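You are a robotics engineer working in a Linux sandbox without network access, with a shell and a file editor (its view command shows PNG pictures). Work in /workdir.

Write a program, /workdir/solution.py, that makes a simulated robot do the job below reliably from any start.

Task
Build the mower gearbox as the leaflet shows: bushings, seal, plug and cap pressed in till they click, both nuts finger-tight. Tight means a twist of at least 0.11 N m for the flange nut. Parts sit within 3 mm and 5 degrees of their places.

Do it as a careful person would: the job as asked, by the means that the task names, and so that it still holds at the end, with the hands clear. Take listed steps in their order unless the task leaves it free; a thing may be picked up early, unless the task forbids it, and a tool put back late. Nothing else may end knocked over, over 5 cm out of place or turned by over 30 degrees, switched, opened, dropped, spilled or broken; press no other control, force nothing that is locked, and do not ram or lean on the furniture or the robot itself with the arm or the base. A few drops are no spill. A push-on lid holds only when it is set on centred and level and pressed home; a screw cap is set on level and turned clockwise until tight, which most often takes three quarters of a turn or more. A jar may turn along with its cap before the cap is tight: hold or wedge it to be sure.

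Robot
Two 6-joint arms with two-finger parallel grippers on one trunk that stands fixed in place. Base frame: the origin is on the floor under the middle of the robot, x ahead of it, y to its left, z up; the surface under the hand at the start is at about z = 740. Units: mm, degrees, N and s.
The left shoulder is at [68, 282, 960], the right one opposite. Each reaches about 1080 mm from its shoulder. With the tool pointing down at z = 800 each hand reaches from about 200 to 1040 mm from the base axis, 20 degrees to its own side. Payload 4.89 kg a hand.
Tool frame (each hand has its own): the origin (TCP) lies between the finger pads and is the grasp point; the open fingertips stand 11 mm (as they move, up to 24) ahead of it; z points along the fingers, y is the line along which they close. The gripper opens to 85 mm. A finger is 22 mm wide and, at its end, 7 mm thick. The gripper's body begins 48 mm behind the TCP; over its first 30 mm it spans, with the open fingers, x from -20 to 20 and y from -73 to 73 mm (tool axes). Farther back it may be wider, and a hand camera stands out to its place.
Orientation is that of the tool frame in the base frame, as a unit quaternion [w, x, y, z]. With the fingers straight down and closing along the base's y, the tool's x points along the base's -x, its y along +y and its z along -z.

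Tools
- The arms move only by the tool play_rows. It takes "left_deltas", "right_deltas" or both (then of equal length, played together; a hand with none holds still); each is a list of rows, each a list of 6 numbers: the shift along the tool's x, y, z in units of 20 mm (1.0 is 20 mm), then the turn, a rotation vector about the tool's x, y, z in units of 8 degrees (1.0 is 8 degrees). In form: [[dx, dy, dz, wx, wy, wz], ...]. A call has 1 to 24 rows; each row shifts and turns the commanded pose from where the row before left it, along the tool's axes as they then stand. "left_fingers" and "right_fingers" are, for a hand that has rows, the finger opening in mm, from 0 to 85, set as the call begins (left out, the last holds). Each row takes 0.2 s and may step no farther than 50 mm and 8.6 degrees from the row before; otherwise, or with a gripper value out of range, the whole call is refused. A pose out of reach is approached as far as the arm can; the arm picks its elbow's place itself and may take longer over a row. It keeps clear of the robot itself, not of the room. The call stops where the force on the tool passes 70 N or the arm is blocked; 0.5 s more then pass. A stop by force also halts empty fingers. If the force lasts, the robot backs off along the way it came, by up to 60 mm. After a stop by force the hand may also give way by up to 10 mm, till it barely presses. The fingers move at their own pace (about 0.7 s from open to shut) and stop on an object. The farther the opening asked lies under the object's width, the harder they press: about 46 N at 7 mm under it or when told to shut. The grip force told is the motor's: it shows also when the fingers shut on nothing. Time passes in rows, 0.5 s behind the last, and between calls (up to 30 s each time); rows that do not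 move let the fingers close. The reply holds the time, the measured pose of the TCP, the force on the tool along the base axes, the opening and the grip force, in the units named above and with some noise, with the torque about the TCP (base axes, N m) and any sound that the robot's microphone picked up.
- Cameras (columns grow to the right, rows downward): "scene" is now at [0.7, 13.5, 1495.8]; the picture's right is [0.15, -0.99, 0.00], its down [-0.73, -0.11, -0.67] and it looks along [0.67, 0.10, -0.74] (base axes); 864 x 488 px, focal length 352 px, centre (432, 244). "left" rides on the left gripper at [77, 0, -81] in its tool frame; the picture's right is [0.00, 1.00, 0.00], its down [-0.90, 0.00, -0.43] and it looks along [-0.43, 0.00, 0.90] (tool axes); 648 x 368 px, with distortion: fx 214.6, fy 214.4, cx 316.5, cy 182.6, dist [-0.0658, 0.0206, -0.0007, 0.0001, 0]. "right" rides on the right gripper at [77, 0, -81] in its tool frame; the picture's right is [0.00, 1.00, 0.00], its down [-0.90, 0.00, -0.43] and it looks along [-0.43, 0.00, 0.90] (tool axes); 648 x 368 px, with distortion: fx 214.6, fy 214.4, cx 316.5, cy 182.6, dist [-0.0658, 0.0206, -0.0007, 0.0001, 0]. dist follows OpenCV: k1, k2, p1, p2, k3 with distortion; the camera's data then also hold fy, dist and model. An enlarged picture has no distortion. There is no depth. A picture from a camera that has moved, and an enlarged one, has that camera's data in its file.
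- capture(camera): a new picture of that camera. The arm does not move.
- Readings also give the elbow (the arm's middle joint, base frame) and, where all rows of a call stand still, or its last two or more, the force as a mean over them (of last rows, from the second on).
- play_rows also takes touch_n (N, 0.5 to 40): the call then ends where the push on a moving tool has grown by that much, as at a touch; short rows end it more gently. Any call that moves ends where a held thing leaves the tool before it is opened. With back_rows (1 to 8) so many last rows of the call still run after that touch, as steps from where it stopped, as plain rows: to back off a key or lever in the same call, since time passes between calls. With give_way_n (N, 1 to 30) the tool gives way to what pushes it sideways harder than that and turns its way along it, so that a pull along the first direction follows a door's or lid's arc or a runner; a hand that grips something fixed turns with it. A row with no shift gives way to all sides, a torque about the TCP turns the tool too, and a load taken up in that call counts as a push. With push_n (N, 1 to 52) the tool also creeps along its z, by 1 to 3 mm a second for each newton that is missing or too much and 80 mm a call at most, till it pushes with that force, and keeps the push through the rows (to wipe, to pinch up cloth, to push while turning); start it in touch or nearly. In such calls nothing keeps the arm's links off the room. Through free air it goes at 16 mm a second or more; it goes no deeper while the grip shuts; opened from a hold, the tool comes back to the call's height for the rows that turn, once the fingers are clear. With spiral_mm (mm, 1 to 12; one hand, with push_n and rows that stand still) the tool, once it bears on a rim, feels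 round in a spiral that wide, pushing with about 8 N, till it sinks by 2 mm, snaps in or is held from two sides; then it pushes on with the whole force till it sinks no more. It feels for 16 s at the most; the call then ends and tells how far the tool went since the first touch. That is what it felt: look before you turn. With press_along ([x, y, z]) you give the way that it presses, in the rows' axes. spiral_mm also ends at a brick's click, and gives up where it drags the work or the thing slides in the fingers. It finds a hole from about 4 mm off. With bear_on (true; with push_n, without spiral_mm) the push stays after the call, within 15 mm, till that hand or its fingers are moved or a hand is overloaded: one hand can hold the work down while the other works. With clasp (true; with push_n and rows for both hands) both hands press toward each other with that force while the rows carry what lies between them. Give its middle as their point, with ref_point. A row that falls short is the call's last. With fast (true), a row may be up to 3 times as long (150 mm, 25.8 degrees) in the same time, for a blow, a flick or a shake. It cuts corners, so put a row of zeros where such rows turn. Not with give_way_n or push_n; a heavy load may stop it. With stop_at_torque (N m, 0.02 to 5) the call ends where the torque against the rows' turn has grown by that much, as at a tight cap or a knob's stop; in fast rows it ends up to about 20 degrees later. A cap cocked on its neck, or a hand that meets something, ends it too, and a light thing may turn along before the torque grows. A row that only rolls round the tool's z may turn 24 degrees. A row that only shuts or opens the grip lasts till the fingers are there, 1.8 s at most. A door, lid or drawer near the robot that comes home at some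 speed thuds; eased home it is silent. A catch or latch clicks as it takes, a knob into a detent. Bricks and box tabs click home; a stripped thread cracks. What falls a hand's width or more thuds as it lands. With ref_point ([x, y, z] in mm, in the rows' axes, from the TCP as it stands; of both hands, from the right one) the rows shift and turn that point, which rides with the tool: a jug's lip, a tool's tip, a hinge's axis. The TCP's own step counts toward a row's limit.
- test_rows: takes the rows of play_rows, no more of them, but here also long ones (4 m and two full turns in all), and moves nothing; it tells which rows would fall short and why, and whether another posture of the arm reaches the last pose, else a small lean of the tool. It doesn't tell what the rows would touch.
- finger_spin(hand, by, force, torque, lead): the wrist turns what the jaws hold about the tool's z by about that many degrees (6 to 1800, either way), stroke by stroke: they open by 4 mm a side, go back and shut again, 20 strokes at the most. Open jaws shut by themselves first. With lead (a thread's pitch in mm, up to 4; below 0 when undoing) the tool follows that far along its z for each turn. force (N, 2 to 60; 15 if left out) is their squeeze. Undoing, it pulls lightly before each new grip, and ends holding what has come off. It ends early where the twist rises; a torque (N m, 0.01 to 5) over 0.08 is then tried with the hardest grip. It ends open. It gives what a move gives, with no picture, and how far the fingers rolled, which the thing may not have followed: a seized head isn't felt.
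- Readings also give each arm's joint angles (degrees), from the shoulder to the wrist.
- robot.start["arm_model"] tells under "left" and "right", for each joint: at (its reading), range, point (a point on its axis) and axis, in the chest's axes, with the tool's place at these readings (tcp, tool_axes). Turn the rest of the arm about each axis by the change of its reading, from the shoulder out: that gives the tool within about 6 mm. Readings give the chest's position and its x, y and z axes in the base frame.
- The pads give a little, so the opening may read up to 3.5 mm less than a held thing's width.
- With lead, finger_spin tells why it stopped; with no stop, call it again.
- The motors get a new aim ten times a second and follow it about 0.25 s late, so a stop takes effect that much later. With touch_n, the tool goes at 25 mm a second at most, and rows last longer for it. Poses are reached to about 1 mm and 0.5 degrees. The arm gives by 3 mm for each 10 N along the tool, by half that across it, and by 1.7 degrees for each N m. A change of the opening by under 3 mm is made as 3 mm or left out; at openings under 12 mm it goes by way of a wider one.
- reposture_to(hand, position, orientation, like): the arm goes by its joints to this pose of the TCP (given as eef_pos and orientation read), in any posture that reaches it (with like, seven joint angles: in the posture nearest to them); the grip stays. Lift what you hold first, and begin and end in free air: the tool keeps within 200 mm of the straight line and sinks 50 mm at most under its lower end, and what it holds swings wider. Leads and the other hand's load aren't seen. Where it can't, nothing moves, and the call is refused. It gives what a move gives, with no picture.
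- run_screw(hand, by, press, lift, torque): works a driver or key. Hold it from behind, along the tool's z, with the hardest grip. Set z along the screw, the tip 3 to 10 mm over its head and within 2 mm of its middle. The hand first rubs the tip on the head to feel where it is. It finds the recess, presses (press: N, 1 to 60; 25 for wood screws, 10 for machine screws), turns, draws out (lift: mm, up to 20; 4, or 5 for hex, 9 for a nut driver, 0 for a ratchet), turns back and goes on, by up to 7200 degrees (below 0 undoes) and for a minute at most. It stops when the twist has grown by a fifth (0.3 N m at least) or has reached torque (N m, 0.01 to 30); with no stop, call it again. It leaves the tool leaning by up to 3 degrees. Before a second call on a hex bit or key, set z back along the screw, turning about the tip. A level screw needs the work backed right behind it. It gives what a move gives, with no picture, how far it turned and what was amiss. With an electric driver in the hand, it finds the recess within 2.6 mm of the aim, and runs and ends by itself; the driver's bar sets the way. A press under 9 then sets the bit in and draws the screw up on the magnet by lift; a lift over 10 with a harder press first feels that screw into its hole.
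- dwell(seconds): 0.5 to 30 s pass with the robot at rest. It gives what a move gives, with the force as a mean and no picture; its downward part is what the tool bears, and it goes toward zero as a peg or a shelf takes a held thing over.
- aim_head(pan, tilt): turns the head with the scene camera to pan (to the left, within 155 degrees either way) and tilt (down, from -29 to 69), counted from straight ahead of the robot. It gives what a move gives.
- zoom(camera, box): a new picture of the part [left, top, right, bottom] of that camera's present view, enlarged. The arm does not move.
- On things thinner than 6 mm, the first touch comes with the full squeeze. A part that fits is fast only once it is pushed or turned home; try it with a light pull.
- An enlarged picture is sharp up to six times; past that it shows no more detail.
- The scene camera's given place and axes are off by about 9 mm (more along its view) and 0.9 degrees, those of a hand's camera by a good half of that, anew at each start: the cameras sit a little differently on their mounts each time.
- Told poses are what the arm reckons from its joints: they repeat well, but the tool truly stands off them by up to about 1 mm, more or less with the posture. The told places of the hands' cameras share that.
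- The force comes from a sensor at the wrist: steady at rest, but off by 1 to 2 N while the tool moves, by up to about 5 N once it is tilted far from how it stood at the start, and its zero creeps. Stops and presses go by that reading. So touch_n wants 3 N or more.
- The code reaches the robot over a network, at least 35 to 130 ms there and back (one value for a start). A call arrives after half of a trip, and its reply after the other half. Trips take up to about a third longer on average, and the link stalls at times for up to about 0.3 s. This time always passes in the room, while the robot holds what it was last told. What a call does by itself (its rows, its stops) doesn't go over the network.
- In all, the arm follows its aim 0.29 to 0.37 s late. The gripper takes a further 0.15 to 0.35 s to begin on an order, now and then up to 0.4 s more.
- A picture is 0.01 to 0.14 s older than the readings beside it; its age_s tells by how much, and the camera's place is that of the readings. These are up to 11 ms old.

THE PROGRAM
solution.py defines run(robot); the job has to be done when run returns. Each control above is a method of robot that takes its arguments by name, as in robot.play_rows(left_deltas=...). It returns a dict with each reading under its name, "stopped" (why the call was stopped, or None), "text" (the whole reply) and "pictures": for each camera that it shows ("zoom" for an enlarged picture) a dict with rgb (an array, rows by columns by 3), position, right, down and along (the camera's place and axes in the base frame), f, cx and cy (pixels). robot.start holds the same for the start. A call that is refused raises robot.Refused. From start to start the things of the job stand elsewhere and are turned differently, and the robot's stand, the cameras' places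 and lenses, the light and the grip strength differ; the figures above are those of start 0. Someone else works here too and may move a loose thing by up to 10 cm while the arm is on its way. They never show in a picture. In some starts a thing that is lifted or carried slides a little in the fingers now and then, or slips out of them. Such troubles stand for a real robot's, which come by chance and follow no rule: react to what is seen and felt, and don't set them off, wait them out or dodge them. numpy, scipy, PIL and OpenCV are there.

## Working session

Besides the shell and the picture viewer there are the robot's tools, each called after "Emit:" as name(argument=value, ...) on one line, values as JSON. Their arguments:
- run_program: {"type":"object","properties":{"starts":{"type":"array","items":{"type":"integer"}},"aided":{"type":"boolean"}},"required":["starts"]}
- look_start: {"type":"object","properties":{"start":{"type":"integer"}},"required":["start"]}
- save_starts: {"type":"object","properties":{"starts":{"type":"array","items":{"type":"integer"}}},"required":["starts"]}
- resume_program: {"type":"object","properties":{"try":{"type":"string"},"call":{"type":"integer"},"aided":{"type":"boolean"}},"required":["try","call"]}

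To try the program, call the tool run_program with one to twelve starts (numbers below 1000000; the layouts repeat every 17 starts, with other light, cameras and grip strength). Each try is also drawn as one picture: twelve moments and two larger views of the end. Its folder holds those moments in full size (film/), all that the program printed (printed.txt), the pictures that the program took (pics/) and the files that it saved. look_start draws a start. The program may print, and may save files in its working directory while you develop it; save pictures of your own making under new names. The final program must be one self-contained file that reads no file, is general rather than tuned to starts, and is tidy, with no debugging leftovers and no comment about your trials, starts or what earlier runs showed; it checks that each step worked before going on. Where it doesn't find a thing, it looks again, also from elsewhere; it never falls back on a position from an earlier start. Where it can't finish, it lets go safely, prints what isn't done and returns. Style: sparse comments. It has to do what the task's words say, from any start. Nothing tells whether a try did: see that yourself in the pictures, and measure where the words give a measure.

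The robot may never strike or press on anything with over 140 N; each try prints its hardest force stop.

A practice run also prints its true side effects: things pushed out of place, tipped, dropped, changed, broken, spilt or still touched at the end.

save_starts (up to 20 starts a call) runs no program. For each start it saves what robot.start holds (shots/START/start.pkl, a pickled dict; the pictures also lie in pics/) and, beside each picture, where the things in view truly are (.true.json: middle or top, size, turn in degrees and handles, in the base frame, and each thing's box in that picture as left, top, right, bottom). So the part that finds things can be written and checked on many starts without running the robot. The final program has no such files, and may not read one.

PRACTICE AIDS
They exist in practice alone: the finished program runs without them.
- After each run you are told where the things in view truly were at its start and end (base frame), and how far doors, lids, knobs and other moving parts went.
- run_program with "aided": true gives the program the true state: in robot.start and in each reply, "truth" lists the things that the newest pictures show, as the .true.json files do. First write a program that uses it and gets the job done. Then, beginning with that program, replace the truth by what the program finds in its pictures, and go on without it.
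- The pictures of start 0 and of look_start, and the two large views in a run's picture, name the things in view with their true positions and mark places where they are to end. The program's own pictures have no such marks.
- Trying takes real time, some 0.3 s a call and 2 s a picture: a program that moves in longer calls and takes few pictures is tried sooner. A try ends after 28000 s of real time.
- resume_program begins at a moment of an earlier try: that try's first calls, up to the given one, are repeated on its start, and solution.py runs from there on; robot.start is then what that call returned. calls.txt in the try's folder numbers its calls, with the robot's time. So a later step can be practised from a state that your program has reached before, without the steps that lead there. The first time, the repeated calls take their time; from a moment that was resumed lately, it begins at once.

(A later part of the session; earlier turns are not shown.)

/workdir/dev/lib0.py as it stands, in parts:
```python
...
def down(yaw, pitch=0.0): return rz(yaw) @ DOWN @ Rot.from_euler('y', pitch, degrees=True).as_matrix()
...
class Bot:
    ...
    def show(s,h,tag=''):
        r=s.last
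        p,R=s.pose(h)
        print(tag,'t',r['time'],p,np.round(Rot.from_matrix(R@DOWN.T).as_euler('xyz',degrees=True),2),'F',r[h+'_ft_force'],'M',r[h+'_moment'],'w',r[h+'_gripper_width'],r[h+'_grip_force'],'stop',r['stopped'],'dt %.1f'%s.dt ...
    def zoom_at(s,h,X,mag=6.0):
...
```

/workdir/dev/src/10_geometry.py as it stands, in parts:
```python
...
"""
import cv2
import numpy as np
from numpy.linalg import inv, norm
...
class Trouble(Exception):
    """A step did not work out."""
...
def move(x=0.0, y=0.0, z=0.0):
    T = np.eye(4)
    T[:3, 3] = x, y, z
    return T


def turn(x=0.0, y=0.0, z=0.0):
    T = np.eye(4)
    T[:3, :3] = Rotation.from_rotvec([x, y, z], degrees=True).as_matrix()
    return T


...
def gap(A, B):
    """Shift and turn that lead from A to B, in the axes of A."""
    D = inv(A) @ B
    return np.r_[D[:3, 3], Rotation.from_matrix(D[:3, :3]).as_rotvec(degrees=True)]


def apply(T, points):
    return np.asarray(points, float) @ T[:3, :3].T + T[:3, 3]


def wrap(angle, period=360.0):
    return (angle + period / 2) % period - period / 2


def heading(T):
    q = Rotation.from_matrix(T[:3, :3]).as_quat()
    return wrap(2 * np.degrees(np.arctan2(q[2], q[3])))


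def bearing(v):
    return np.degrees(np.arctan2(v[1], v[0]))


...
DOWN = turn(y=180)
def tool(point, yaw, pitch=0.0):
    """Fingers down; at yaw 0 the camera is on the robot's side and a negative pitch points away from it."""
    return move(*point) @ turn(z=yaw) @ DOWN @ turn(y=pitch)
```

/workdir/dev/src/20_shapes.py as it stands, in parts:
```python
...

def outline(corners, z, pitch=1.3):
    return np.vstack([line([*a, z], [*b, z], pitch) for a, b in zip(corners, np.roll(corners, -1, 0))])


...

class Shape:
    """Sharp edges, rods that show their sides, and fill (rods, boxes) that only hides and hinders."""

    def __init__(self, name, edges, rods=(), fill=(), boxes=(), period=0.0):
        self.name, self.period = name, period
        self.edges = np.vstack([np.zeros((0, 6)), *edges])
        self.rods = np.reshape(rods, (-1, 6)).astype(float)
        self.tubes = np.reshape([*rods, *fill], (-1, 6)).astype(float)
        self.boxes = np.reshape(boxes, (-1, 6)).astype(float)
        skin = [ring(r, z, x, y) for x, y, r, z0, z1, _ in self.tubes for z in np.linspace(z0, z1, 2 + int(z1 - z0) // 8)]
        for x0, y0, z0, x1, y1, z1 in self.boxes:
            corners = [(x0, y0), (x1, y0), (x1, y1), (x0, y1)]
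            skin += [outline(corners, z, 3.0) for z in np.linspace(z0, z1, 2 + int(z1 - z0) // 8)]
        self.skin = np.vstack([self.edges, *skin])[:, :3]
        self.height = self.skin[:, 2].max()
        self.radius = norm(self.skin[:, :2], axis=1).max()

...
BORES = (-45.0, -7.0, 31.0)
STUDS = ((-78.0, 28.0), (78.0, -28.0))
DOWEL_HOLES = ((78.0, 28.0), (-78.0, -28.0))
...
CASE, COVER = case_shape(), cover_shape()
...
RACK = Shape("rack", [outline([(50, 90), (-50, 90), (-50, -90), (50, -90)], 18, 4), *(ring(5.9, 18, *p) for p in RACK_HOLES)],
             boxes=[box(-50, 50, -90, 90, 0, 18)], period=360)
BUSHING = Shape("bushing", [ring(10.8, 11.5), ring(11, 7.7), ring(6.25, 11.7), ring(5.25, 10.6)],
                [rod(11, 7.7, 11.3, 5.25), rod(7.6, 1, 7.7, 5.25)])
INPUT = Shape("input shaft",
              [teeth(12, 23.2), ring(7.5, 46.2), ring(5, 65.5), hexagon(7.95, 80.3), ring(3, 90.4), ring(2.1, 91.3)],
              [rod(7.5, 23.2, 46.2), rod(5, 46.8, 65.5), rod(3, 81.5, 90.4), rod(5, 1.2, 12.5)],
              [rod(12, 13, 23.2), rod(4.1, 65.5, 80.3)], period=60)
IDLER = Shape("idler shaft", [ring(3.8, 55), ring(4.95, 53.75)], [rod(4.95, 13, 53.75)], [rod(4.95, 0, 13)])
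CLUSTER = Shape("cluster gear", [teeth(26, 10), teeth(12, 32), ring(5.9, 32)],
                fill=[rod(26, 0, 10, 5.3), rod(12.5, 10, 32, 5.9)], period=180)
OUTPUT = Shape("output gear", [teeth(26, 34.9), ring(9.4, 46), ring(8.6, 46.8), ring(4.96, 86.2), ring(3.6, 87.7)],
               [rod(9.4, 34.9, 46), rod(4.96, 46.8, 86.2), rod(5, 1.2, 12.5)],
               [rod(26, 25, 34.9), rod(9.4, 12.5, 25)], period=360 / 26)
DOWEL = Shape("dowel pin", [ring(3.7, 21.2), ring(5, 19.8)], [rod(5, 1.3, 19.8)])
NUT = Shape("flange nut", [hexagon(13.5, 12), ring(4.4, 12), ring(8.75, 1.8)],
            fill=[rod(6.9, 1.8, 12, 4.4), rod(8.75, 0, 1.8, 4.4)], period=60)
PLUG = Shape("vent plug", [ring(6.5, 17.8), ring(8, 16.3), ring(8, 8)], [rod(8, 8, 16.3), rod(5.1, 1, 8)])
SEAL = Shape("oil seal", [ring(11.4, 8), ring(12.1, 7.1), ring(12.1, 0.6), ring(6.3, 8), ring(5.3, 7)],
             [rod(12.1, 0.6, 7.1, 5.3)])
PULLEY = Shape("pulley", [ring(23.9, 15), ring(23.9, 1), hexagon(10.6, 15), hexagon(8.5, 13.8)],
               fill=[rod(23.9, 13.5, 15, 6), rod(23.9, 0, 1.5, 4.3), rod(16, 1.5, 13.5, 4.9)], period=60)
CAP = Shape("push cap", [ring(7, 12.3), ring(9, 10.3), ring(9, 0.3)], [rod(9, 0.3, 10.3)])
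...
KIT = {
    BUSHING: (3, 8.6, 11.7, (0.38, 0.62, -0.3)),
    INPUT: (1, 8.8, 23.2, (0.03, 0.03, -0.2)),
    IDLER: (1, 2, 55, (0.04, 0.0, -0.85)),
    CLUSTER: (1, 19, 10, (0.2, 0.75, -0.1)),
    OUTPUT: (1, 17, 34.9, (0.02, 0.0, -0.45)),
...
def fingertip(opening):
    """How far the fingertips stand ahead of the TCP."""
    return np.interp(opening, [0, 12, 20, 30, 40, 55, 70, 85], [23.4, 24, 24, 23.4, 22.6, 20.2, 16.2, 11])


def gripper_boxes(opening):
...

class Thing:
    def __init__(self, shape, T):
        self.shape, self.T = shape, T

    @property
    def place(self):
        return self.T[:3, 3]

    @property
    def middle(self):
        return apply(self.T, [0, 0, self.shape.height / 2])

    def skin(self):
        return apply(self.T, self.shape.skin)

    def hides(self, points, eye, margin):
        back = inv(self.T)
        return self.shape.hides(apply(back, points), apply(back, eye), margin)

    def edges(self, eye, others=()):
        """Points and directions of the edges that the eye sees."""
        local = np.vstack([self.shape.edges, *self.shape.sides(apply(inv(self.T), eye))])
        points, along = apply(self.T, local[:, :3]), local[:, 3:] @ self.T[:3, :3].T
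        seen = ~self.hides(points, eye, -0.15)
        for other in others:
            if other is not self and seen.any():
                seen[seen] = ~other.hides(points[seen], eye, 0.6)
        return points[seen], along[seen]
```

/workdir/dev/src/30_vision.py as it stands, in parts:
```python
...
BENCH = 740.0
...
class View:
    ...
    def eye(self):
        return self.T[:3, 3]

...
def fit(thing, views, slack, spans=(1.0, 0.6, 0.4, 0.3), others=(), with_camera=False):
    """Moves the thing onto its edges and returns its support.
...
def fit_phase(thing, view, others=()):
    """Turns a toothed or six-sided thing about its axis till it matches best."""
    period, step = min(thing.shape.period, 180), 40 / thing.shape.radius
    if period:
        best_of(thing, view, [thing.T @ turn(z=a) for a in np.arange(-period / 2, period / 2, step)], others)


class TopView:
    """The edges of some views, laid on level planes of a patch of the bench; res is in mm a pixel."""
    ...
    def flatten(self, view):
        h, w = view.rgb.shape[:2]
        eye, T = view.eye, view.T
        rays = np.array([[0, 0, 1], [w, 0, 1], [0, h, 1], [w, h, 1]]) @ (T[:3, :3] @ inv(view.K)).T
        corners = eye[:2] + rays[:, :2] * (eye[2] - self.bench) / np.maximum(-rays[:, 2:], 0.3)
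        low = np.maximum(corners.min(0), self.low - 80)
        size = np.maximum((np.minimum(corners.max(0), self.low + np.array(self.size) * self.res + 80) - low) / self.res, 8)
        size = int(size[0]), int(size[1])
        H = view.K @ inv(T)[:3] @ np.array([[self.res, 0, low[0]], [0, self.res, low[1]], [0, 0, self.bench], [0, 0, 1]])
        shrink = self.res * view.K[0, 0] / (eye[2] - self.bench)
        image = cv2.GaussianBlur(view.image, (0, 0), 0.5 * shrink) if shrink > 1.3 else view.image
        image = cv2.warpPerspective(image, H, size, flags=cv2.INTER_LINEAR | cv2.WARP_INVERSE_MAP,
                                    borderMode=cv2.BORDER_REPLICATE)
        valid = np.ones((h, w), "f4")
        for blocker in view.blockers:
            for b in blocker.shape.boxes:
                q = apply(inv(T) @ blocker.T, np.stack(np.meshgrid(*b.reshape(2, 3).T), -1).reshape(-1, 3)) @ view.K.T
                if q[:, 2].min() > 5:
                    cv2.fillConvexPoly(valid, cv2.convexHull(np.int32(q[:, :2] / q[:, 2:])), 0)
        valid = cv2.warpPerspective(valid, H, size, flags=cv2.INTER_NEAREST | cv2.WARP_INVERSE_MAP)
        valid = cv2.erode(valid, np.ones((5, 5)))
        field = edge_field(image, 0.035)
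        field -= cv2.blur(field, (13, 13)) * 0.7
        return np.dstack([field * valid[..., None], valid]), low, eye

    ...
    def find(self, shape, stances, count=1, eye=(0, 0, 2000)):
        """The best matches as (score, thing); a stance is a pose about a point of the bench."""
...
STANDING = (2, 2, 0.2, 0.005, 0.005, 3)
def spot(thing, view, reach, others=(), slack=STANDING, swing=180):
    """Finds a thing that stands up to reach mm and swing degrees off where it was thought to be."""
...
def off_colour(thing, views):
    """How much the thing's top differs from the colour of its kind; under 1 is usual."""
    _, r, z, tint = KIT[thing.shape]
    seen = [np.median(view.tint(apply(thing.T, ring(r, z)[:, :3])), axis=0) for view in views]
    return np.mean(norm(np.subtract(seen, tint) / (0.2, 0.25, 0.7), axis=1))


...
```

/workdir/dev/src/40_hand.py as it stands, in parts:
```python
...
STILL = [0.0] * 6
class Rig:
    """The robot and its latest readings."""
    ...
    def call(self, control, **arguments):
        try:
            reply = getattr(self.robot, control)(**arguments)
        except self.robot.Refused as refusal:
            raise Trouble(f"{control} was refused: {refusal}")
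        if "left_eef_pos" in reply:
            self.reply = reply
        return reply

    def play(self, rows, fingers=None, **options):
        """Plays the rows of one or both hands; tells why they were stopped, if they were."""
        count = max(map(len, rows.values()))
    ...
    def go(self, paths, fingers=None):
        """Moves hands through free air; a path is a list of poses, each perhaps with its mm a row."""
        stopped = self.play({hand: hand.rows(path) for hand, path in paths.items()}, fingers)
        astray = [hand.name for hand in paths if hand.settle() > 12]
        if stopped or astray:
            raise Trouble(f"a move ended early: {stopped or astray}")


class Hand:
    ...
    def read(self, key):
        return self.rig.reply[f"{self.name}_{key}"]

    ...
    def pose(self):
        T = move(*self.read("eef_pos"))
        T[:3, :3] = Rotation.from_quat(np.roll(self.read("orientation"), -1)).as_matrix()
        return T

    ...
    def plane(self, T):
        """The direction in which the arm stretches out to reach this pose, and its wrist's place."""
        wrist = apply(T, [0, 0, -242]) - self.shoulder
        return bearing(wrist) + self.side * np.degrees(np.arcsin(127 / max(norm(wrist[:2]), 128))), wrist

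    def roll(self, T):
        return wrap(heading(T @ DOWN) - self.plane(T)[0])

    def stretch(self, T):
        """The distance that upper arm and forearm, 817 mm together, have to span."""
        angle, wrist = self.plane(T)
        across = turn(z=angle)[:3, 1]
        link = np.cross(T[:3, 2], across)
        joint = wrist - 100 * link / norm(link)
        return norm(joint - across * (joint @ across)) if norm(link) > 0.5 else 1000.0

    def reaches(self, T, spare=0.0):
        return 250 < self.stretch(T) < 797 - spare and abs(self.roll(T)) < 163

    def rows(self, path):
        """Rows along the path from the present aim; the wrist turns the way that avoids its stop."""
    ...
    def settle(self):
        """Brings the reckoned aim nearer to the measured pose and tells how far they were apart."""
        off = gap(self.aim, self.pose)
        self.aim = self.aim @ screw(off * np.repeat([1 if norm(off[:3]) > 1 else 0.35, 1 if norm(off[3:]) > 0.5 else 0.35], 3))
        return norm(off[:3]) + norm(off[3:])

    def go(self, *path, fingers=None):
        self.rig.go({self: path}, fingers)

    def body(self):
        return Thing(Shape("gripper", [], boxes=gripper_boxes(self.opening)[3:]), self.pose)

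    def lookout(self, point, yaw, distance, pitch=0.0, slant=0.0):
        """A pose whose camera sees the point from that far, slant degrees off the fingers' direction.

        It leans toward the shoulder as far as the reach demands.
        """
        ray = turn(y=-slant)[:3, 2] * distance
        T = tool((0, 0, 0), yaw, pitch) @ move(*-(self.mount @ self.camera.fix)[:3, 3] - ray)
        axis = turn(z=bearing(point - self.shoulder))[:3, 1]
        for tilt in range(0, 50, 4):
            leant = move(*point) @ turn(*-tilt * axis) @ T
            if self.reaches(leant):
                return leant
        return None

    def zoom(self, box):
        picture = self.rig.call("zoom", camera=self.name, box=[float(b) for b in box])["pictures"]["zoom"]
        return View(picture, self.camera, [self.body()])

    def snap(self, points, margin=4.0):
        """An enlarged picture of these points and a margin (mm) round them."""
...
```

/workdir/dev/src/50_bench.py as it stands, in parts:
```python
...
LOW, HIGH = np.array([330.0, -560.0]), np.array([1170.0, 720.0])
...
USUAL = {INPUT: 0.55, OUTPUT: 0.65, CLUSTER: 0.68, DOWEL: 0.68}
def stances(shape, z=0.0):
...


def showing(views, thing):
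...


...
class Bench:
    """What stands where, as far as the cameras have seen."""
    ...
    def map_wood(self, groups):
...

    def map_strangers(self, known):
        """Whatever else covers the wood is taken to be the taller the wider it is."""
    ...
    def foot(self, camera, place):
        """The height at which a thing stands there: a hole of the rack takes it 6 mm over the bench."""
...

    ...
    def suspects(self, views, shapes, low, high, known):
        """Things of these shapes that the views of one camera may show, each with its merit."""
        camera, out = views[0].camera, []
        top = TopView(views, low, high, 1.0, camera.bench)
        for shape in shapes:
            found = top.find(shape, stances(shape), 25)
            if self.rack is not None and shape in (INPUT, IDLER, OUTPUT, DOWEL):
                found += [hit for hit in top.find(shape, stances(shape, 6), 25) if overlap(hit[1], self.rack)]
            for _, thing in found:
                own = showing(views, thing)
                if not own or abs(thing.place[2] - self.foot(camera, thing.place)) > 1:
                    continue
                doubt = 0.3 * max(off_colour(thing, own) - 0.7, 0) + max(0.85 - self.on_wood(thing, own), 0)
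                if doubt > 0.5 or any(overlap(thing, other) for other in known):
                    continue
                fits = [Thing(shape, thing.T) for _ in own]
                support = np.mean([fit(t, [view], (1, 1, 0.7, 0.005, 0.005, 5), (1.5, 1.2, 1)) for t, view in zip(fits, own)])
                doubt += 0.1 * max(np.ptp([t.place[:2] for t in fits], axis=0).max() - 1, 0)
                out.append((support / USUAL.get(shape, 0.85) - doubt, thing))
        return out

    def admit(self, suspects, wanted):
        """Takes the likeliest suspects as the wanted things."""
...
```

View /tmp/a.png

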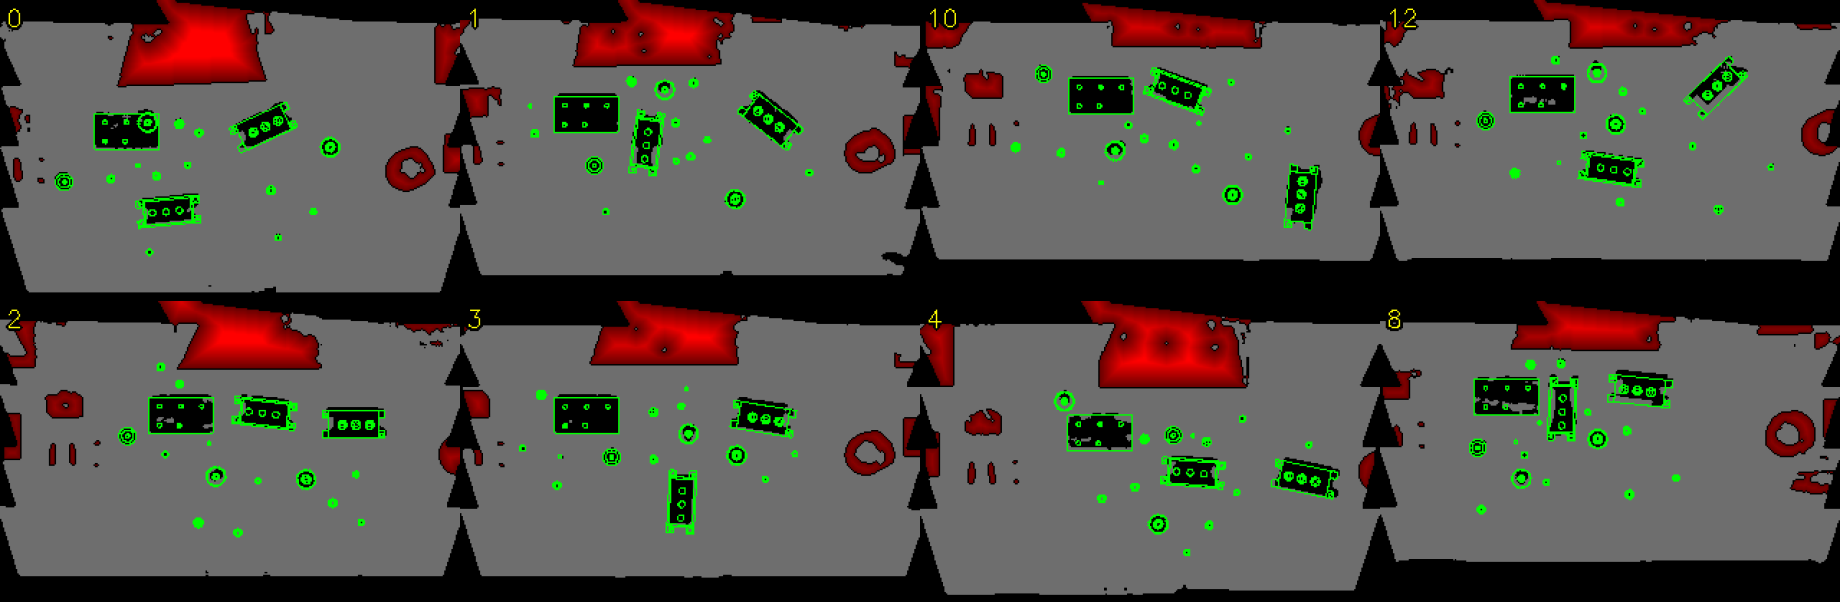

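```bash
cd /workdir; python3 - <<'EOF'
p='dev/src/50_bench.py'; s=open(p).read()
s=s.replace('''                out.append((support / USUAL''','''                doubt += {IDLER: 0.3 * (not racked), DOWEL: 0.4 * racked}.get(shape, 0)
                out.append((support / USUAL''')
s=s.replace('''                fits = [Thing(shape''','''                racked = thing.place[2] > camera.bench + 3
                fits = [Thing(shape''')
open(p,'w').write(s)
p='dev/src/10_geometry.py'; s=open(p).read()
s=s.replace("import cv2\n","from collections import namedtuple\n\nimport cv2\n"); open(p,'w').write(s)
p='dev/src/40_hand.py'; s=open(p).read()
a=s.index("    def lookout(self"); b=s.index("    def zoom(self")
s=s[:a]+'''    def lookouts(self, point, yaw, distance, pitch=0.0, slant=0.0):
        """Poses whose camera sees the point from that far, slant degrees off the fingers' direction.

        Each leans a little more toward the shoulder than the one before.
        """
        ray = turn(y=-slant)[:3, 2] * distance
        T = tool((0, 0, 0), yaw, pitch) @ move(*-(self.mount @ self.camera.fix)[:3, 3] - ray)
        axis = turn(z=bearing(point - self.shoulder))[:3, 1]
        return filter(self.reaches, (move(*point) @ turn(*-tilt * axis) @ T for tilt in range(0, 50, 4)))

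'''+s[b:]
s=s.replace('''    def body(self):
        return Thing(Shape("gripper", [], boxes=gripper_boxes(self.opening)[3:]), self.pose)
''','''    def blockers(self):
        fingers = Thing(Shape("fingers", [], boxes=gripper_boxes(self.opening)[3:]), self.pose)
        return [fingers, self.load] if self.load else [fingers]

    def lowest(self, T):
        """The height of the lowest point of the hand and its load at this pose."""
        points = [corners(b) for b in gripper_boxes(self.opening)]
        if self.load:
            points.append(apply(self.hold, self.load.shape.skin))
        return apply(T, np.vstack(points))[:, 2].min()

    def grip(self, opening):
        self.rig.play({self: [STILL] * 2}, opening)
''').replace("[self.body()]","self.blockers()")
s=s.replace('''        if "left_eef_pos" in reply:
            self.reply = reply
''','''        if "left_eef_pos" in reply:
            self.reply = reply
            for hand in self.hands:
                if hand.load:
                    hand.load.T = hand.pose @ hand.hold
''')
open(p,'w').write(s)
p='dev/src/20_shapes.py'; s=open(p).read()
s=s.replace('''class Shape:''','''def corners(b):
    return np.stack(np.meshgrid(*np.reshape(b, (2, 3)).T), -1).reshape(-1, 3)


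class Shape:''').replace('''            corners = [(x0, y0), (x1, y0), (x1, y1), (x0, y1)]
            skin += [outline(corners, z''','''            plan = [(x0, y0), (x1, y0), (x1, y1), (x0, y1)]
            skin += [outline(plan, z''').replace("def outline(corners, z","def outline(plan, z").replace("zip(corners, np.roll(corners, -1, 0))","zip(plan, np.roll(plan, -1, 0))")
s=s.replace('''class Thing:''','''def clearance(T, opening, cloud):
    """The least distance between the gripper at this pose and a cloud of points, 30 mm at the most."""
    points = apply(inv(T), cloud)
    points = points[(np.abs(points[:, :2]) < 130).all(1) & (points[:, 2] < 54)][:, None]
    boxes = gripper_boxes(opening)
    out = np.maximum(boxes[:, :3] - points, points - boxes[:, 3:])
    return float((norm(np.maximum(out, 0), axis=2) + np.minimum(out.max(2), 0)).min(initial=30.0))


class Thing:''')
open(p,'w').write(s)
p='dev/src/30_vision.py'; s=open(p).read()
s=s.replace("np.stack(np.meshgrid(*b.reshape(2, 3).T), -1).reshape(-1, 3))","corners(b))"); open(p,'w').write(s)
EOF
cat > dev/src/60_worker.py <<'EOF'

# ---------------------------------------------------------------- finding and handling things

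# Height of the fingertips over the thing's foot; width there; the turns of the hand that suit it.
Grip = namedtuple("Grip", "tip width every phase x", defaults=(0, 0, 0))
GRIPS = {
    CASE: Grip(6, 76, 180), COVER: Grip(15, 76, 180), BUSHING: Grip(6.5, 22), INPUT: Grip(32, 15),
    IDLER: Grip(30, 9.9), CLUSTER: Grip(15, 26.7, 30, 15), OUTPUT: Grip(52, 9.9), DOWEL: Grip(13, 10),
    NUT: Grip(3.5, 13.5, 60), PLUG: Grip(9, 16), SEAL: Grip(1.8, 24.2), PULLEY: Grip(1.2, 47.8), CAP: Grip(2.5, 18),
}
BY_THE_BOSS = Grip(35, 24.8, x=BORES[1])
Plan = namedtuple("Plan", "merit hand grip yaw pitch opening")
CRUISE = 118.0


def grasp_pose(thing, grip, yaw, pitch=0.0):
    """A tilted finger takes a low thing near its lower corner."""
    aside = -np.clip(pitch / 3, -5, 5) * (thing.shape.height < 20)
    tip = max(grip.tip, 1.2 + (11 - abs(aside)) * abs(np.sin(np.radians(pitch))))
    if grip.every:
        yaw += wrap(heading(thing.T) + grip.phase - yaw, grip.every)
    return tool(apply(thing.T, (grip.x, 0, tip)), yaw, pitch) @ move(-aside, 0, -fingertip(grip.width))


def above(T, height):
    return move(z=height) @ T


class Worker:
    """Finds the things on the bench, takes them up and puts them down."""

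    def __init__(self, robot):
        self.rig, self.bench = Rig(robot), Bench()
        self.hands = self.rig.hands
        self.case, self.built, self.suspects = None, [], []

    def things(self):
        return [thing for thing in (self.case, self.bench.rack, *self.bench.loose, *self.built) if thing is not None]

    def cloud(self, place, without=()):
        """Points on everything near a place."""
        points = np.vstack([self.bench.strangers] + [t.skin() for t in self.things() if t not in without])
        return points[norm(points[:, :2] - place[:2], axis=1) < 260]

    def home(self, hand):
        return tool((400, 520 * hand.side, BENCH + 270), 0)

    def route(self, hand, goal):
        """Up over everything on the bench, across, and down to the goal."""
        rise = [max(hand.camera.bench + CRUISE - hand.lowest(T), 0) for T in (hand.aim, goal)]
        if norm(goal[:2, 3] - hand.aim[:2, 3]) < 4 and norm(gap(hand.aim, goal)[3:]) < 4:
            return [(goal, 25)]
        path = [(above(hand.aim, rise[0]), 30)] if rise[0] > 3 else []
        return path + [above(goal, rise[1])] + ([None, (goal, 20)] if rise[1] else [])

    def park(self, hand):
        if norm(hand.aim[:3, 3] - self.home(hand)[:3, 3]) > 30:
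            hand.go(*self.route(hand, self.home(hand)))

    def travel(self, hand, goal, fingers=None):
        self.park(self.hands[hand.side > 0])
        hand.go(*self.route(hand, goal), fingers=fingers)

    def look_at(self, hand, point, yaw, distance=245, pitch=0.0, slant=0.0, fingers=None):
        """Brings the camera over a point, or as near to that as reach and room allow."""
        cloud = self.cloud(point)
        for farther in (0, 40, 90):
            for T in hand.lookouts(point, yaw, distance + farther, pitch, slant):
                if hand.lowest(T) > hand.camera.bench + CRUISE and clearance(T, 85, cloud) > 20:
                    return self.travel(hand, T, fingers)
        raise Trouble("there is no place to look from")

    def scan(self, shift=0.0):
        """Both cameras go over the bench; returns the views of each."""
        self.rig.go({hand: self.route(hand, self.home(hand)) for hand in self.hands})
        groups = [[] for _ in self.hands]
        for y, order in ((130, 1), (-130, -1)):
            for x in (470, 645, 820, 1000)[::order]:
                points = [np.array([x - shift, 70 + 260 * hand.side + y + shift, BENCH]) for hand in self.hands]
                self.rig.go({hand: [next(hand.lookouts(p, 0, 320, 0, 10))] for hand, p in zip(self.hands, points)})
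                for views, hand, p in zip(groups, self.hands, points):
                    views.append(hand.snap([p + (a, b, 0) for a in (-125, 125 + 30 * (x > 900)) for b in (-170, 170)], 0))
        return groups

    def calibrate(self, hand, thing):
        base, views = hand.plane(tool(thing.place, 0))[0], []
        for yaw, distance, pitch, slant in ((-110, 270, 0, 12), (-50, 300, -20, 24), (0, 250, 0, 0), (110, 270, 0, 12),
                                            (110, 250, 20, 8)):
            self.look_at(hand, thing.middle, base + yaw, distance, pitch, slant)
            views.append(hand.snap(thing.skin(), 12))
        return calibrate(thing, views)

    def explore(self):
        """Finds the castings, corrects both cameras on them, and then makes out the other things."""
        groups = self.scan()
        views = sum(groups, [])
        top = TopView(views, LOW, HIGH, 3.0, BENCH)
        case, cover, rack = (top.find(shape, stances(shape))[0][1] for shape in (CASE, COVER, RACK))
        for hand in self.hands:
            thing = min((case, cover), key=lambda t: norm(t.place[:2] - hand.shoulder[:2]))
            support = self.calibrate(hand, thing)
            note("calibrated", hand.name, thing.shape.name, support, gap(np.eye(4), hand.camera.fix), thing.place)
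        for thing in (case, cover, rack):
            fit(thing, showing(views, thing), STANDING, (4, 3, 2, 1.5))
        self.case, self.bench.rack, self.bench.loose = case, rack, [cover]
        self.bench.map_wood(groups)
        for views, low, high in zip(groups, ((LOW[0], 0), LOW), (HIGH, (HIGH[0], 140))):
            self.suspects += self.bench.suspects(views, KIT, low, high, [case, cover])
        missing = self.bench.admit(self.suspects, [shape for shape in KIT for _ in range(KIT[shape][0])])
        self.bench.map_strangers(self.things())
        note("missing", [s.name for s in missing], [(t.shape.name, t.place.round().tolist()) for t in self.bench.loose])

    def grasps(self, thing, hands, pitches=(0,), grip=None):
        """The ways to take a thing with room for the fingers, the best first."""
        grip = grip or GRIPS[thing.shape]
        cloud, plans = self.cloud(thing.place, [thing]), []
        if grip is BY_THE_BOSS:
            skin = thing.shape.skin
            cloud = np.vstack([cloud, apply(thing.T, skin[(skin[:, 2] > 40) & (np.abs(skin[:, 0] - grip.x) > 20)])])
        yaws = heading(thing.T) + grip.phase + np.arange(0, 360, grip.every or 15)
        for hand, yaw, pitch in ((h, y, p) for h in hands for y in yaws for p in pitches):
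            T = grasp_pose(thing, grip, yaw, pitch)
            if not (hand.reaches(T) and hand.reaches(above(T, 100), -12)):
                continue
            for spare in (18, 9):
                opening = min(grip.width + spare, 85)
                room = clearance(T, opening, cloud)
                if room > 4:
                    merit = min(room, 14) + spare / 3 - abs(hand.roll(T)) / 25 - abs(pitch) / 4 - hand.stretch(T) / 100
                    plans.append(Plan(merit, hand, grip, yaw, pitch, opening))
                    break
        return sorted(plans, key=lambda plan: -plan.merit)

    def inspect(self, hand, thing, yaw, fingers=None):
        """Measures a thing from above; tells whether it is there and of its kind."""
        large = thing.shape in (CASE, COVER)
        self.look_at(hand, apply(thing.T, (0, 0, min(thing.shape.height, 50))), yaw, 235, 0, 6 * large, fingers)
        view, seen = hand.snap(thing.skin(), 14), Thing(thing.shape, thing.T)
        seen.T = move(z=self.bench.foot(hand.camera, seen.place) - seen.place[2]) @ seen.T
        others = [other for other in self.things() if other is not thing]
        support = spot(seen, view, 10, others, swing=8 if large else 180)
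        note("inspect", thing.shape.name, support, seen.place - thing.place, 0 if large else off_colour(seen, [view]))
        if support < 0.6 or not large and off_colour(seen, [view]) > 2.2:
            return False
        thing.T = seen.T
        return True

    def take(self, thing, plan):
        hand, grip = plan.hand, plan.grip
        if not self.inspect(hand, thing, plan.yaw, plan.opening):
            raise Trouble(f"the {thing.shape.name} is not where it was")
        T = grasp_pose(thing, grip, plan.yaw, plan.pitch)
        hand.go(*self.route(hand, above(T, 25)), (T, 8.5))
        hand.grip(max(grip.width - 10, 0))
        hand.settle()
        note("gripped", hand.opening, hand.read("grip_force"), hand.force, gap(T, hand.pose))
        if abs(hand.opening - grip.width + 1) > 3:
            hand.grip(plan.opening)
            raise Trouble(f"the {thing.shape.name} was not gripped")
        before = thing.T
        support = fit(thing, [hand.snap(thing.skin())], (1.5, 1.5, 0.3, 0.05, 0.05, 4), (1.2, 0.8, 0.5, 0.3))
        note("in hand", support, gap(inv(hand.pose) @ before, inv(hand.pose) @ thing.T), (inv(hand.pose) @ thing.T)[:3, 3], (inv(hand.pose) @ before)[:3, 3])
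        hand.load, hand.hold = thing, inv(hand.pose) @ thing.T
        if thing in self.bench.loose:
            self.bench.loose.remove(thing)

    def check_load(self, hand):
        thing = hand.load
        view = hand.snap(thing.skin(), 8)
        before = thing.T
        support = fit(thing, [view], (1, 1, 1, 1, 1, 2), (1.0, 0.6, 0.4, 0.3))
        note("load", support, gap(before, thing.T), hand.opening, hand.force)
        thing.T = before

    def release(self, hand, spare=9):
        width = hand.opening
        hand.load = None
        hand.grip(width + spare)

EOF
cat > dev/src/70_job.py <<'EOF'

# ---------------------------------------------------------------- the gearbox

# Where a part's foot ends up in the case, and the height at which it can first touch something.
Seat = namedtuple("Seat", "shape x y z entry")
LEAFLET = [
    *(Seat(BUSHING, x, 0, 4.3, 12) for x in BORES),
    Seat(INPUT, BORES[0], 0, 3.5, 16), Seat(IDLER, BORES[1], 0, 3.5, 16),
    Seat(CLUSTER, BORES[1], 0, 16, 58.5),
    Seat(OUTPUT, BORES[2], 0, 3.5, 23),
    *(Seat(DOWEL, x, y, 13, 24) for x, y in DOWEL_HOLES),
    Seat(COVER, 0, 0, 24, 71),
    *(Seat(NUT, x, y, 57, 71) for x, y in STUDS),
    Seat(PLUG, BORES[1], 0, 61, 69), Seat(SEAL, BORES[2], 0, 69, 91.2),
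    Seat(PULLEY, BORES[0], 0, 69, 94.8),
    Seat(CAP, BORES[0], 0, 84.5, 94.8),
]
PRESSED = (BUSHING, PLUG, SEAL, CAP)


class Builder(Worker):
    def part(self, shape):
        return next(thing for thing in self.built if thing.shape is shape)

    def phase(self, shape):
        """A turn in the case that lets a part go on, and after how many degrees the next one comes."""
        if shape in (CLUSTER, OUTPUT):
            mate = heading(inv(self.case.T) @ self.part(INPUT if shape is CLUSTER else CLUSTER).T)
            return (180 - wrap(mate, 30) * 12) / 26, 360 / 26
        if shape is PULLEY:
            return heading(inv(self.case.T) @ self.part(INPUT).T), 60
        return 0, 360 if shape is COVER else 15

    def seatings(self, hand, seat, hold, width):
        """The poses of the hand that put its load into the seat, the best first."""
        cloud, found = self.cloud(self.case.place, [hand.load]), []
        first, every = self.phase(seat.shape)
        for yaw in first + np.arange(0, 359, every):
            T = self.case.T @ move(seat.x, seat.y, seat.z) @ turn(z=yaw) @ inv(hold)
            if hand.reaches(T) and hand.reaches(above(T, CRUISE - seat.z), -5):
                room = clearance(above(T, 3), min(width + 9, 85), cloud)
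                along = abs(wrap(heading(T @ DOWN) - heading(self.case.T), 180))
                found.append((min(room, 8) - along / 30 - abs(hand.roll(T)) / 60, room, yaw))
        return [yaw for _, room, yaw in sorted(found, reverse=True) if room > 0.5]

    def shift_case(self, T):
        for thing in self.built:
            thing.T = T @ inv(self.case.T) @ thing.T
        self.case.T = T

    def measure_case(self, hand):
        view, seen = hand.snap(self.case.skin(), 8), Thing(CASE, self.case.T)
        if any(thing.shape is COVER for thing in self.built):
            cover = Thing(COVER, self.part(COVER).T)
            support = fit(cover, [view], (2, 2, 0.1, 0.005, 0.005, 2), (2, 1.5, 1, 0.7, 0.5), [t for t in self.built if t.shape is not COVER])
            seen.T = cover.T @ inv(self.part(COVER).T) @ self.case.T
        else:
            seen.T = move(z=hand.camera.bench - seen.place[2]) @ seen.T
            support = fit(seen, [view], (2, 2, 0.1, 0.005, 0.005, 2), (2, 1.5, 1, 0.7, 0.5), self.built)
        note("case", support, gap(self.case.T, seen.T))
        self.shift_case(seen.T)

    def lower(self, hand, goal, force, step=4.0):
        """Goes down toward the goal till it is pushed back that hard; returns the height that is left."""
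        stopped = self.rig.play({hand: hand.rows([(above(goal, -force * 0.3 - 1), step)]) + [STILL] * 2}, touch_n=force)
        left = hand.pose[2, 3] - goal[2, 3]
        if stopped:
            hand.aim = above(goal, left)
        note("lower", left, hand.force, hand.read("moment"), gap(goal, hand.pose), stopped)
        return left

    def press(self, hand, goal, force):
        self.rig.play({hand: [STILL] * 10}, push_n=force)
        left = hand.pose[2, 3] - goal[2, 3]
        hand.aim = above(goal, left)
        note("press", left, hand.force, hand.read("moment"), gap(goal, hand.pose), self.rig.reply["text"])
        return left

    def install(self, seat):
        shape = seat.shape
        for thing in sorted((t for t in self.bench.loose if t.shape is shape), key=lambda t: t.place[0]):
            plans = (plan for plan in self.grasps(thing, self.hands)
                     if self.seatings(plan.hand, seat, inv(grasp_pose(thing, plan.grip, plan.yaw)) @ thing.T, plan.grip.width))
            plan = next(plans, None)
            if plan:
                break
        else:
            raise Trouble(f"the {shape.name} is out of reach")
        hand = plan.hand
        note("plan", shape.name, hand.name, plan.merit, plan.yaw, plan.opening)
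        self.take(thing, plan)
        yaw = self.seatings(hand, seat, hand.hold, plan.grip.width)[0]

        def seated():
            return self.case.T @ move(seat.x, seat.y, seat.z) @ turn(z=yaw) @ inv(hand.hold)

        self.travel(hand, above(seated(), CRUISE - seat.z))
        self.check_load(hand)
        self.measure_case(hand)
        goal = seated()
        hand.go((above(goal, seat.entry - seat.z + 16), 25), (above(goal, seat.entry - seat.z + 4), 6))
        left = self.lower(hand, goal, 6 if shape is NUT else 10)
        if shape in PRESSED:
            self.press(hand, goal, 48)
        elif shape is NUT:
            for _ in range(5):
                reply = self.rig.call("finger_spin", hand=hand.name, by=1800, force=20, torque=0.16, lead=1.25)
                note("spin", hand.pose[2, 3] - goal[2, 3], reply["text"])
                hand.aim = hand.pose
                if reply["stopped"]:
                    break
        elif left > 2:
            self.rig.play({hand: [STILL] * 4}, push_n=15, spiral_mm=3)
            hand.aim = hand.pose
            note("spiral", gap(goal, hand.pose), self.rig.reply["text"])
        self.release(hand)
        self.built.append(thing)
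        if shape in PRESSED:
            top = tool(apply(self.case.T, (seat.x, seat.y, seat.z + shape.height)), heading(goal @ DOWN)) @ move(z=-24)
            hand.go((above(top, 12), 8))
            hand.settle()
            hand.grip(12.5 if shape is SEAL else 0)
            self.lower(hand, top, 5)
            self.press(hand, top, 50)
        hand.go((above(goal, CRUISE - seat.z), 20))
        hand.grip(50)
        self.measure_case(hand)
        view = hand.snap(thing.skin(), 6)
        want = self.case.T @ move(seat.x, seat.y, seat.z)
        thing.T = want @ turn(z=heading(inv(want) @ thing.T))
        others = [self.case, *self.built]
        fit(thing, [view], (0.3, 0.3, 2, 0.3, 0.3, 3), (2, 1.5, 1), others)
        fit_phase(thing, view, others)
        support = fit(thing, [view], (0.3, 0.3, 2, 0.3, 0.3, 3), (1, 0.6, 0.4), others)
        note("verify", support, gap(want, thing.T), wrap(yaw))

EOF
cat > dev/devhooks.py <<'EOF'

import pickle, time, os, traceback
np.set_printoptions(suppress=True, precision=2, linewidth=250)
LOG = open('log.txt', 'w', buffering=1)
def note(*a):
    LOG.write('      ' + ' '.join('%.2f' % x if isinstance(x, (float, np.floating)) else str(x) for x in a) + '\n')
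class Spy:
    def __init__(s, robot, n=0): s.r, s.n, s.start, s.Refused, s.t0 = robot, n, robot.start, robot.Refused, time.time()
    def __getattr__(s, name):
        def f(**k):
            s.n += 1; r = getattr(s.r, name)(**k)
            if name != 'zoom':
                o = {a: (len(b) if a.endswith('deltas') else round(b, 1) if isinstance(b, float) else b) for a, b in k.items()}
                extra = {a: b for a, b in r.items() if a not in s.start and 'mean force' not in a}
                LOG.write(f"#{s.n} t={r.get('time')} real={time.time()-s.t0:.0f} {name} {o} {r['stopped'] or ''} {extra or ''}\n")
            else: LOG.write(f"#{s.n} zoom {k['camera']}\n")
            return r
        return f
class P(pickle.Pickler):
    def persistent_id(s, o):
        if isinstance(o, Spy): return 'robot'
        if isinstance(o, (type, Shape, Grip)):
            for k, v in globals().items():
                if v is o: return k
class U(pickle.Unpickler):
    def persistent_load(s, k): return s.robot if k == 'robot' else globals()[k]
def save(job, tag):
    n = job.rig.robot.n
    P(open(f'state_{tag}.pkl', 'wb')).dump((n, job)); LOG.write(f'=== state {tag} at call {n}\n')
def load(spy, path):
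    u = U(open(path, 'rb')); u.robot = spy; spy.n, job = u.load(); return job
EOF
cat > dev/tail_phys.py <<'EOF'
RESUME = None
def run(robot):
    spy = Spy(robot)
    if RESUME: job = load(spy, RESUME[0]); first = RESUME[1]
    else: job = Builder(spy); job.explore(); first = 0
    for k, seat in enumerate(LEAFLET):
        if k < first: continue
        save(job, k)
        try: job.install(seat)
        except Trouble as t: print(k, t); note('TROUBLE', t); break
        if k == 4: break
EOF
cat > dev/build.py <<'EOF'
import sys,glob
def source(*tails):
    s=''.join(open(f).read() for f in sorted(glob.glob('/workdir/dev/src/*.py')))
    return s+''.join(open('/workdir/dev/'+t+'.py').read() for t in tails)
if __name__=='__main__':
    s=source(*sys.argv[1:]); compile(s,'solution.py','exec')
    open('/workdir/solution.py','w').write(s); print(len(s.splitlines()),'lines')
EOF
python3 dev/build.py devhooks tail_phys
```

```text
1204 lines
```

Emit:
run_program(starts=[5,7])

```text
start 5: the program crashed; ended at 21 s after 25 calls; force stops 0; side effects: none; picture: runs/010_start5/film.png
truly, at the start (base frame, mm): gear case middle [695.0, 50.0, 775.0], turned -90.0 degrees; input shaft middle [657.0, 339.0, 786.0], turned -38.0 degrees; idler shaft middle [825.0, 265.0, 773.0], turned -90.0 degrees; cluster gear middle [616.0, -88.0, 756.0], turned -162.0 degrees; output gear middle [781.0, 129.0, 784.0], turned 178.0 degrees; dowel pin middle [817.0, 394.0, 750.0], turned 171.0 degrees; dowel pin middle [674.0, 168.0, 750.0], turned -67.0 degrees; gear cover middle [503.0, 14.0, 762.0], turned -79.0 degrees; drive pulley middle [573.0, 177.0, 747.0], turned 168.0 degrees; bronze bushing middle [876.0, 96.0, 746.0], turned 54.0 degrees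; bronze bushing middle [780.0, 18.0, 746.0], turned -168.0 degrees; bronze bushing middle [544.0, 387.0, 746.0], turned -39.0 degrees; flange nut middle [615.0, 82.0, 746.0], turned 50.0 degrees; flange nut middle [790.0, -163.0, 746.0], turned 18.0 degrees; oil seal middle [760.0, -315.0, 744.0], turned 148.0 degrees; vent plug middle [463.0, -219.0, 749.0], turned -122.0 degrees
truly, at the end (base frame, mm): gear case middle [695.0, 50.0, 775.0], turned -90.0 degrees; input shaft middle [657.0, 339.0, 786.0], turned -38.0 degrees; idler shaft middle [825.0, 265.0, 773.0], turned -90.0 degrees; cluster gear middle [616.0, -88.0, 756.0], turned -162.0 degrees; output gear middle [781.0, 129.0, 784.0], turned 178.0 degrees; dowel pin middle [817.0, 394.0, 750.0], turned 171.0 degrees; dowel pin middle [674.0, 168.0, 750.0], turned -67.0 degrees; gear cover middle [503.0, 14.0, 762.0], turned -79.0 degrees; drive pulley middle [573.0, 177.0, 747.0], turned 168.0 degrees; bronze bushing middle [876.0, 96.0, 746.0], turned 54.0 degrees; bronze bushing middle [780.0, 18.0, 746.0], turned -168.0 degrees; bronze bushing middle [544.0, 387.0, 746.0], turned -39.0 degrees; flange nut middle [615.0, 82.0, 746.0], turned 50.0 degrees; flange nut middle [790.0, -163.0, 746.0], turned 18.0 degrees; oil seal middle [760.0, -315.0, 744.0], turned 148.0 degrees; vent plug middle [463.0, -219.0, 749.0], turned -122.0 degrees
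Traceback (most recent call last):
  File "solution.py", line 1198, in run
    else: job = Builder(spy); job.explore(); first = 0
                              ~~~~~~~~~~~^^
  File "solution.py", line 944, in explore
    top = TopView(views, LOW, HIGH, 3.0, BENCH)
  File "solution.py", line 445, in __init__
    self.sheets, self.levels = [self.flatten(view) for view in views], {}
                                ~~~~~~~~~~~~^^^^^^
  File "solution.py", line 464, in flatten
    q = apply(inv(T) @ blocker.T, corners(b)) @ view.K.T
                                  ~~~~~~~^^^
TypeError: 'numpy.ndarray' object is not callable

start 7: the program crashed; ended at 21 s after 25 calls; force stops 0; side effects: none; picture: runs/010_start7/film.png
truly, at the start (base frame, mm): gear case middle [637.0, 73.0, 775.0], turned -95.0 degrees; input shaft middle [795.0, 498.0, 786.0], turned -50.0 degrees; idler shaft middle [775.0, 315.0, 773.0], turned -90.0 degrees; cluster gear middle [501.0, 56.0, 756.0], turned 168.0 degrees; output gear middle [530.0, 241.0, 784.0], turned 3.0 degrees; dowel pin middle [739.0, 75.0, 750.0], turned -166.0 degrees; dowel pin middle [604.0, 303.0, 750.0], turned 33.0 degrees; gear cover middle [806.0, -241.0, 762.0], turned -174.0 degrees; drive pulley middle [618.0, 453.0, 747.0], turned 128.0 degrees; bronze bushing middle [754.0, 179.0, 746.0], turned -12.0 degrees; bronze bushing middle [764.0, 38.0, 746.0], turned 135.0 degrees; bronze bushing middle [548.0, 152.0, 746.0], turned -175.0 degrees; flange nut middle [621.0, -99.0, 746.0], turned -122.0 degrees; flange nut middle [660.0, -285.0, 746.0], turned -83.0 degrees; oil seal middle [574.0, -71.0, 744.0], turned -106.0 degrees; vent plug middle [843.0, 145.0, 749.0], turned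 37.0 degrees
truly, at the end (base frame, mm): gear case middle [637.0, 73.0, 775.0], turned -95.0 degrees; input shaft middle [795.0, 498.0, 786.0], turned -50.0 degrees; idler shaft middle [775.0, 315.0, 773.0], turned -90.0 degrees; cluster gear middle [501.0, 56.0, 756.0], turned 168.0 degrees; output gear middle [530.0, 241.0, 784.0], turned 3.0 degrees; dowel pin middle [739.0, 75.0, 750.0], turned -166.0 degrees; dowel pin middle [604.0, 303.0, 750.0], turned 33.0 degrees; gear cover middle [806.0, -241.0, 762.0], turned -174.0 degrees; drive pulley middle [618.0, 453.0, 747.0], turned 128.0 degrees; bronze bushing middle [754.0, 179.0, 746.0], turned -12.0 degrees; bronze bushing middle [764.0, 38.0, 746.0], turned 135.0 degrees; bronze bushing middle [548.0, 152.0, 746.0], turned -175.0 degrees; flange nut middle [621.0, -99.0, 746.0], turned -122.0 degrees; flange nut middle [660.0, -285.0, 746.0], turned -83.0 degrees; oil seal middle [574.0, -71.0, 744.0], turned -106.0 degrees; vent plug middle [843.0, 145.0, 749.0], turned 37.0 degrees
Traceback (most recent call last):
  File "solution.py", line 1198, in run
    else: job = Builder(spy); job.explore(); first = 0
                              ~~~~~~~~~~~^^
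  File "solution.py", line 944, in explore
    top = TopView(views, LOW, HIGH, 3.0, BENCH)
  File "solution.py", line 445, in __init__
    self.sheets, self.levels = [self.flatten(view) for view in views], {}
                                ~~~~~~~~~~~~^^^^^^
  File "solution.py", line 464, in flatten
    q = apply(inv(T) @ blocker.T, corners(b)) @ view.K.T
                                  ~~~~~~~^^^
TypeError: 'numpy.ndarray' object is not callable
```

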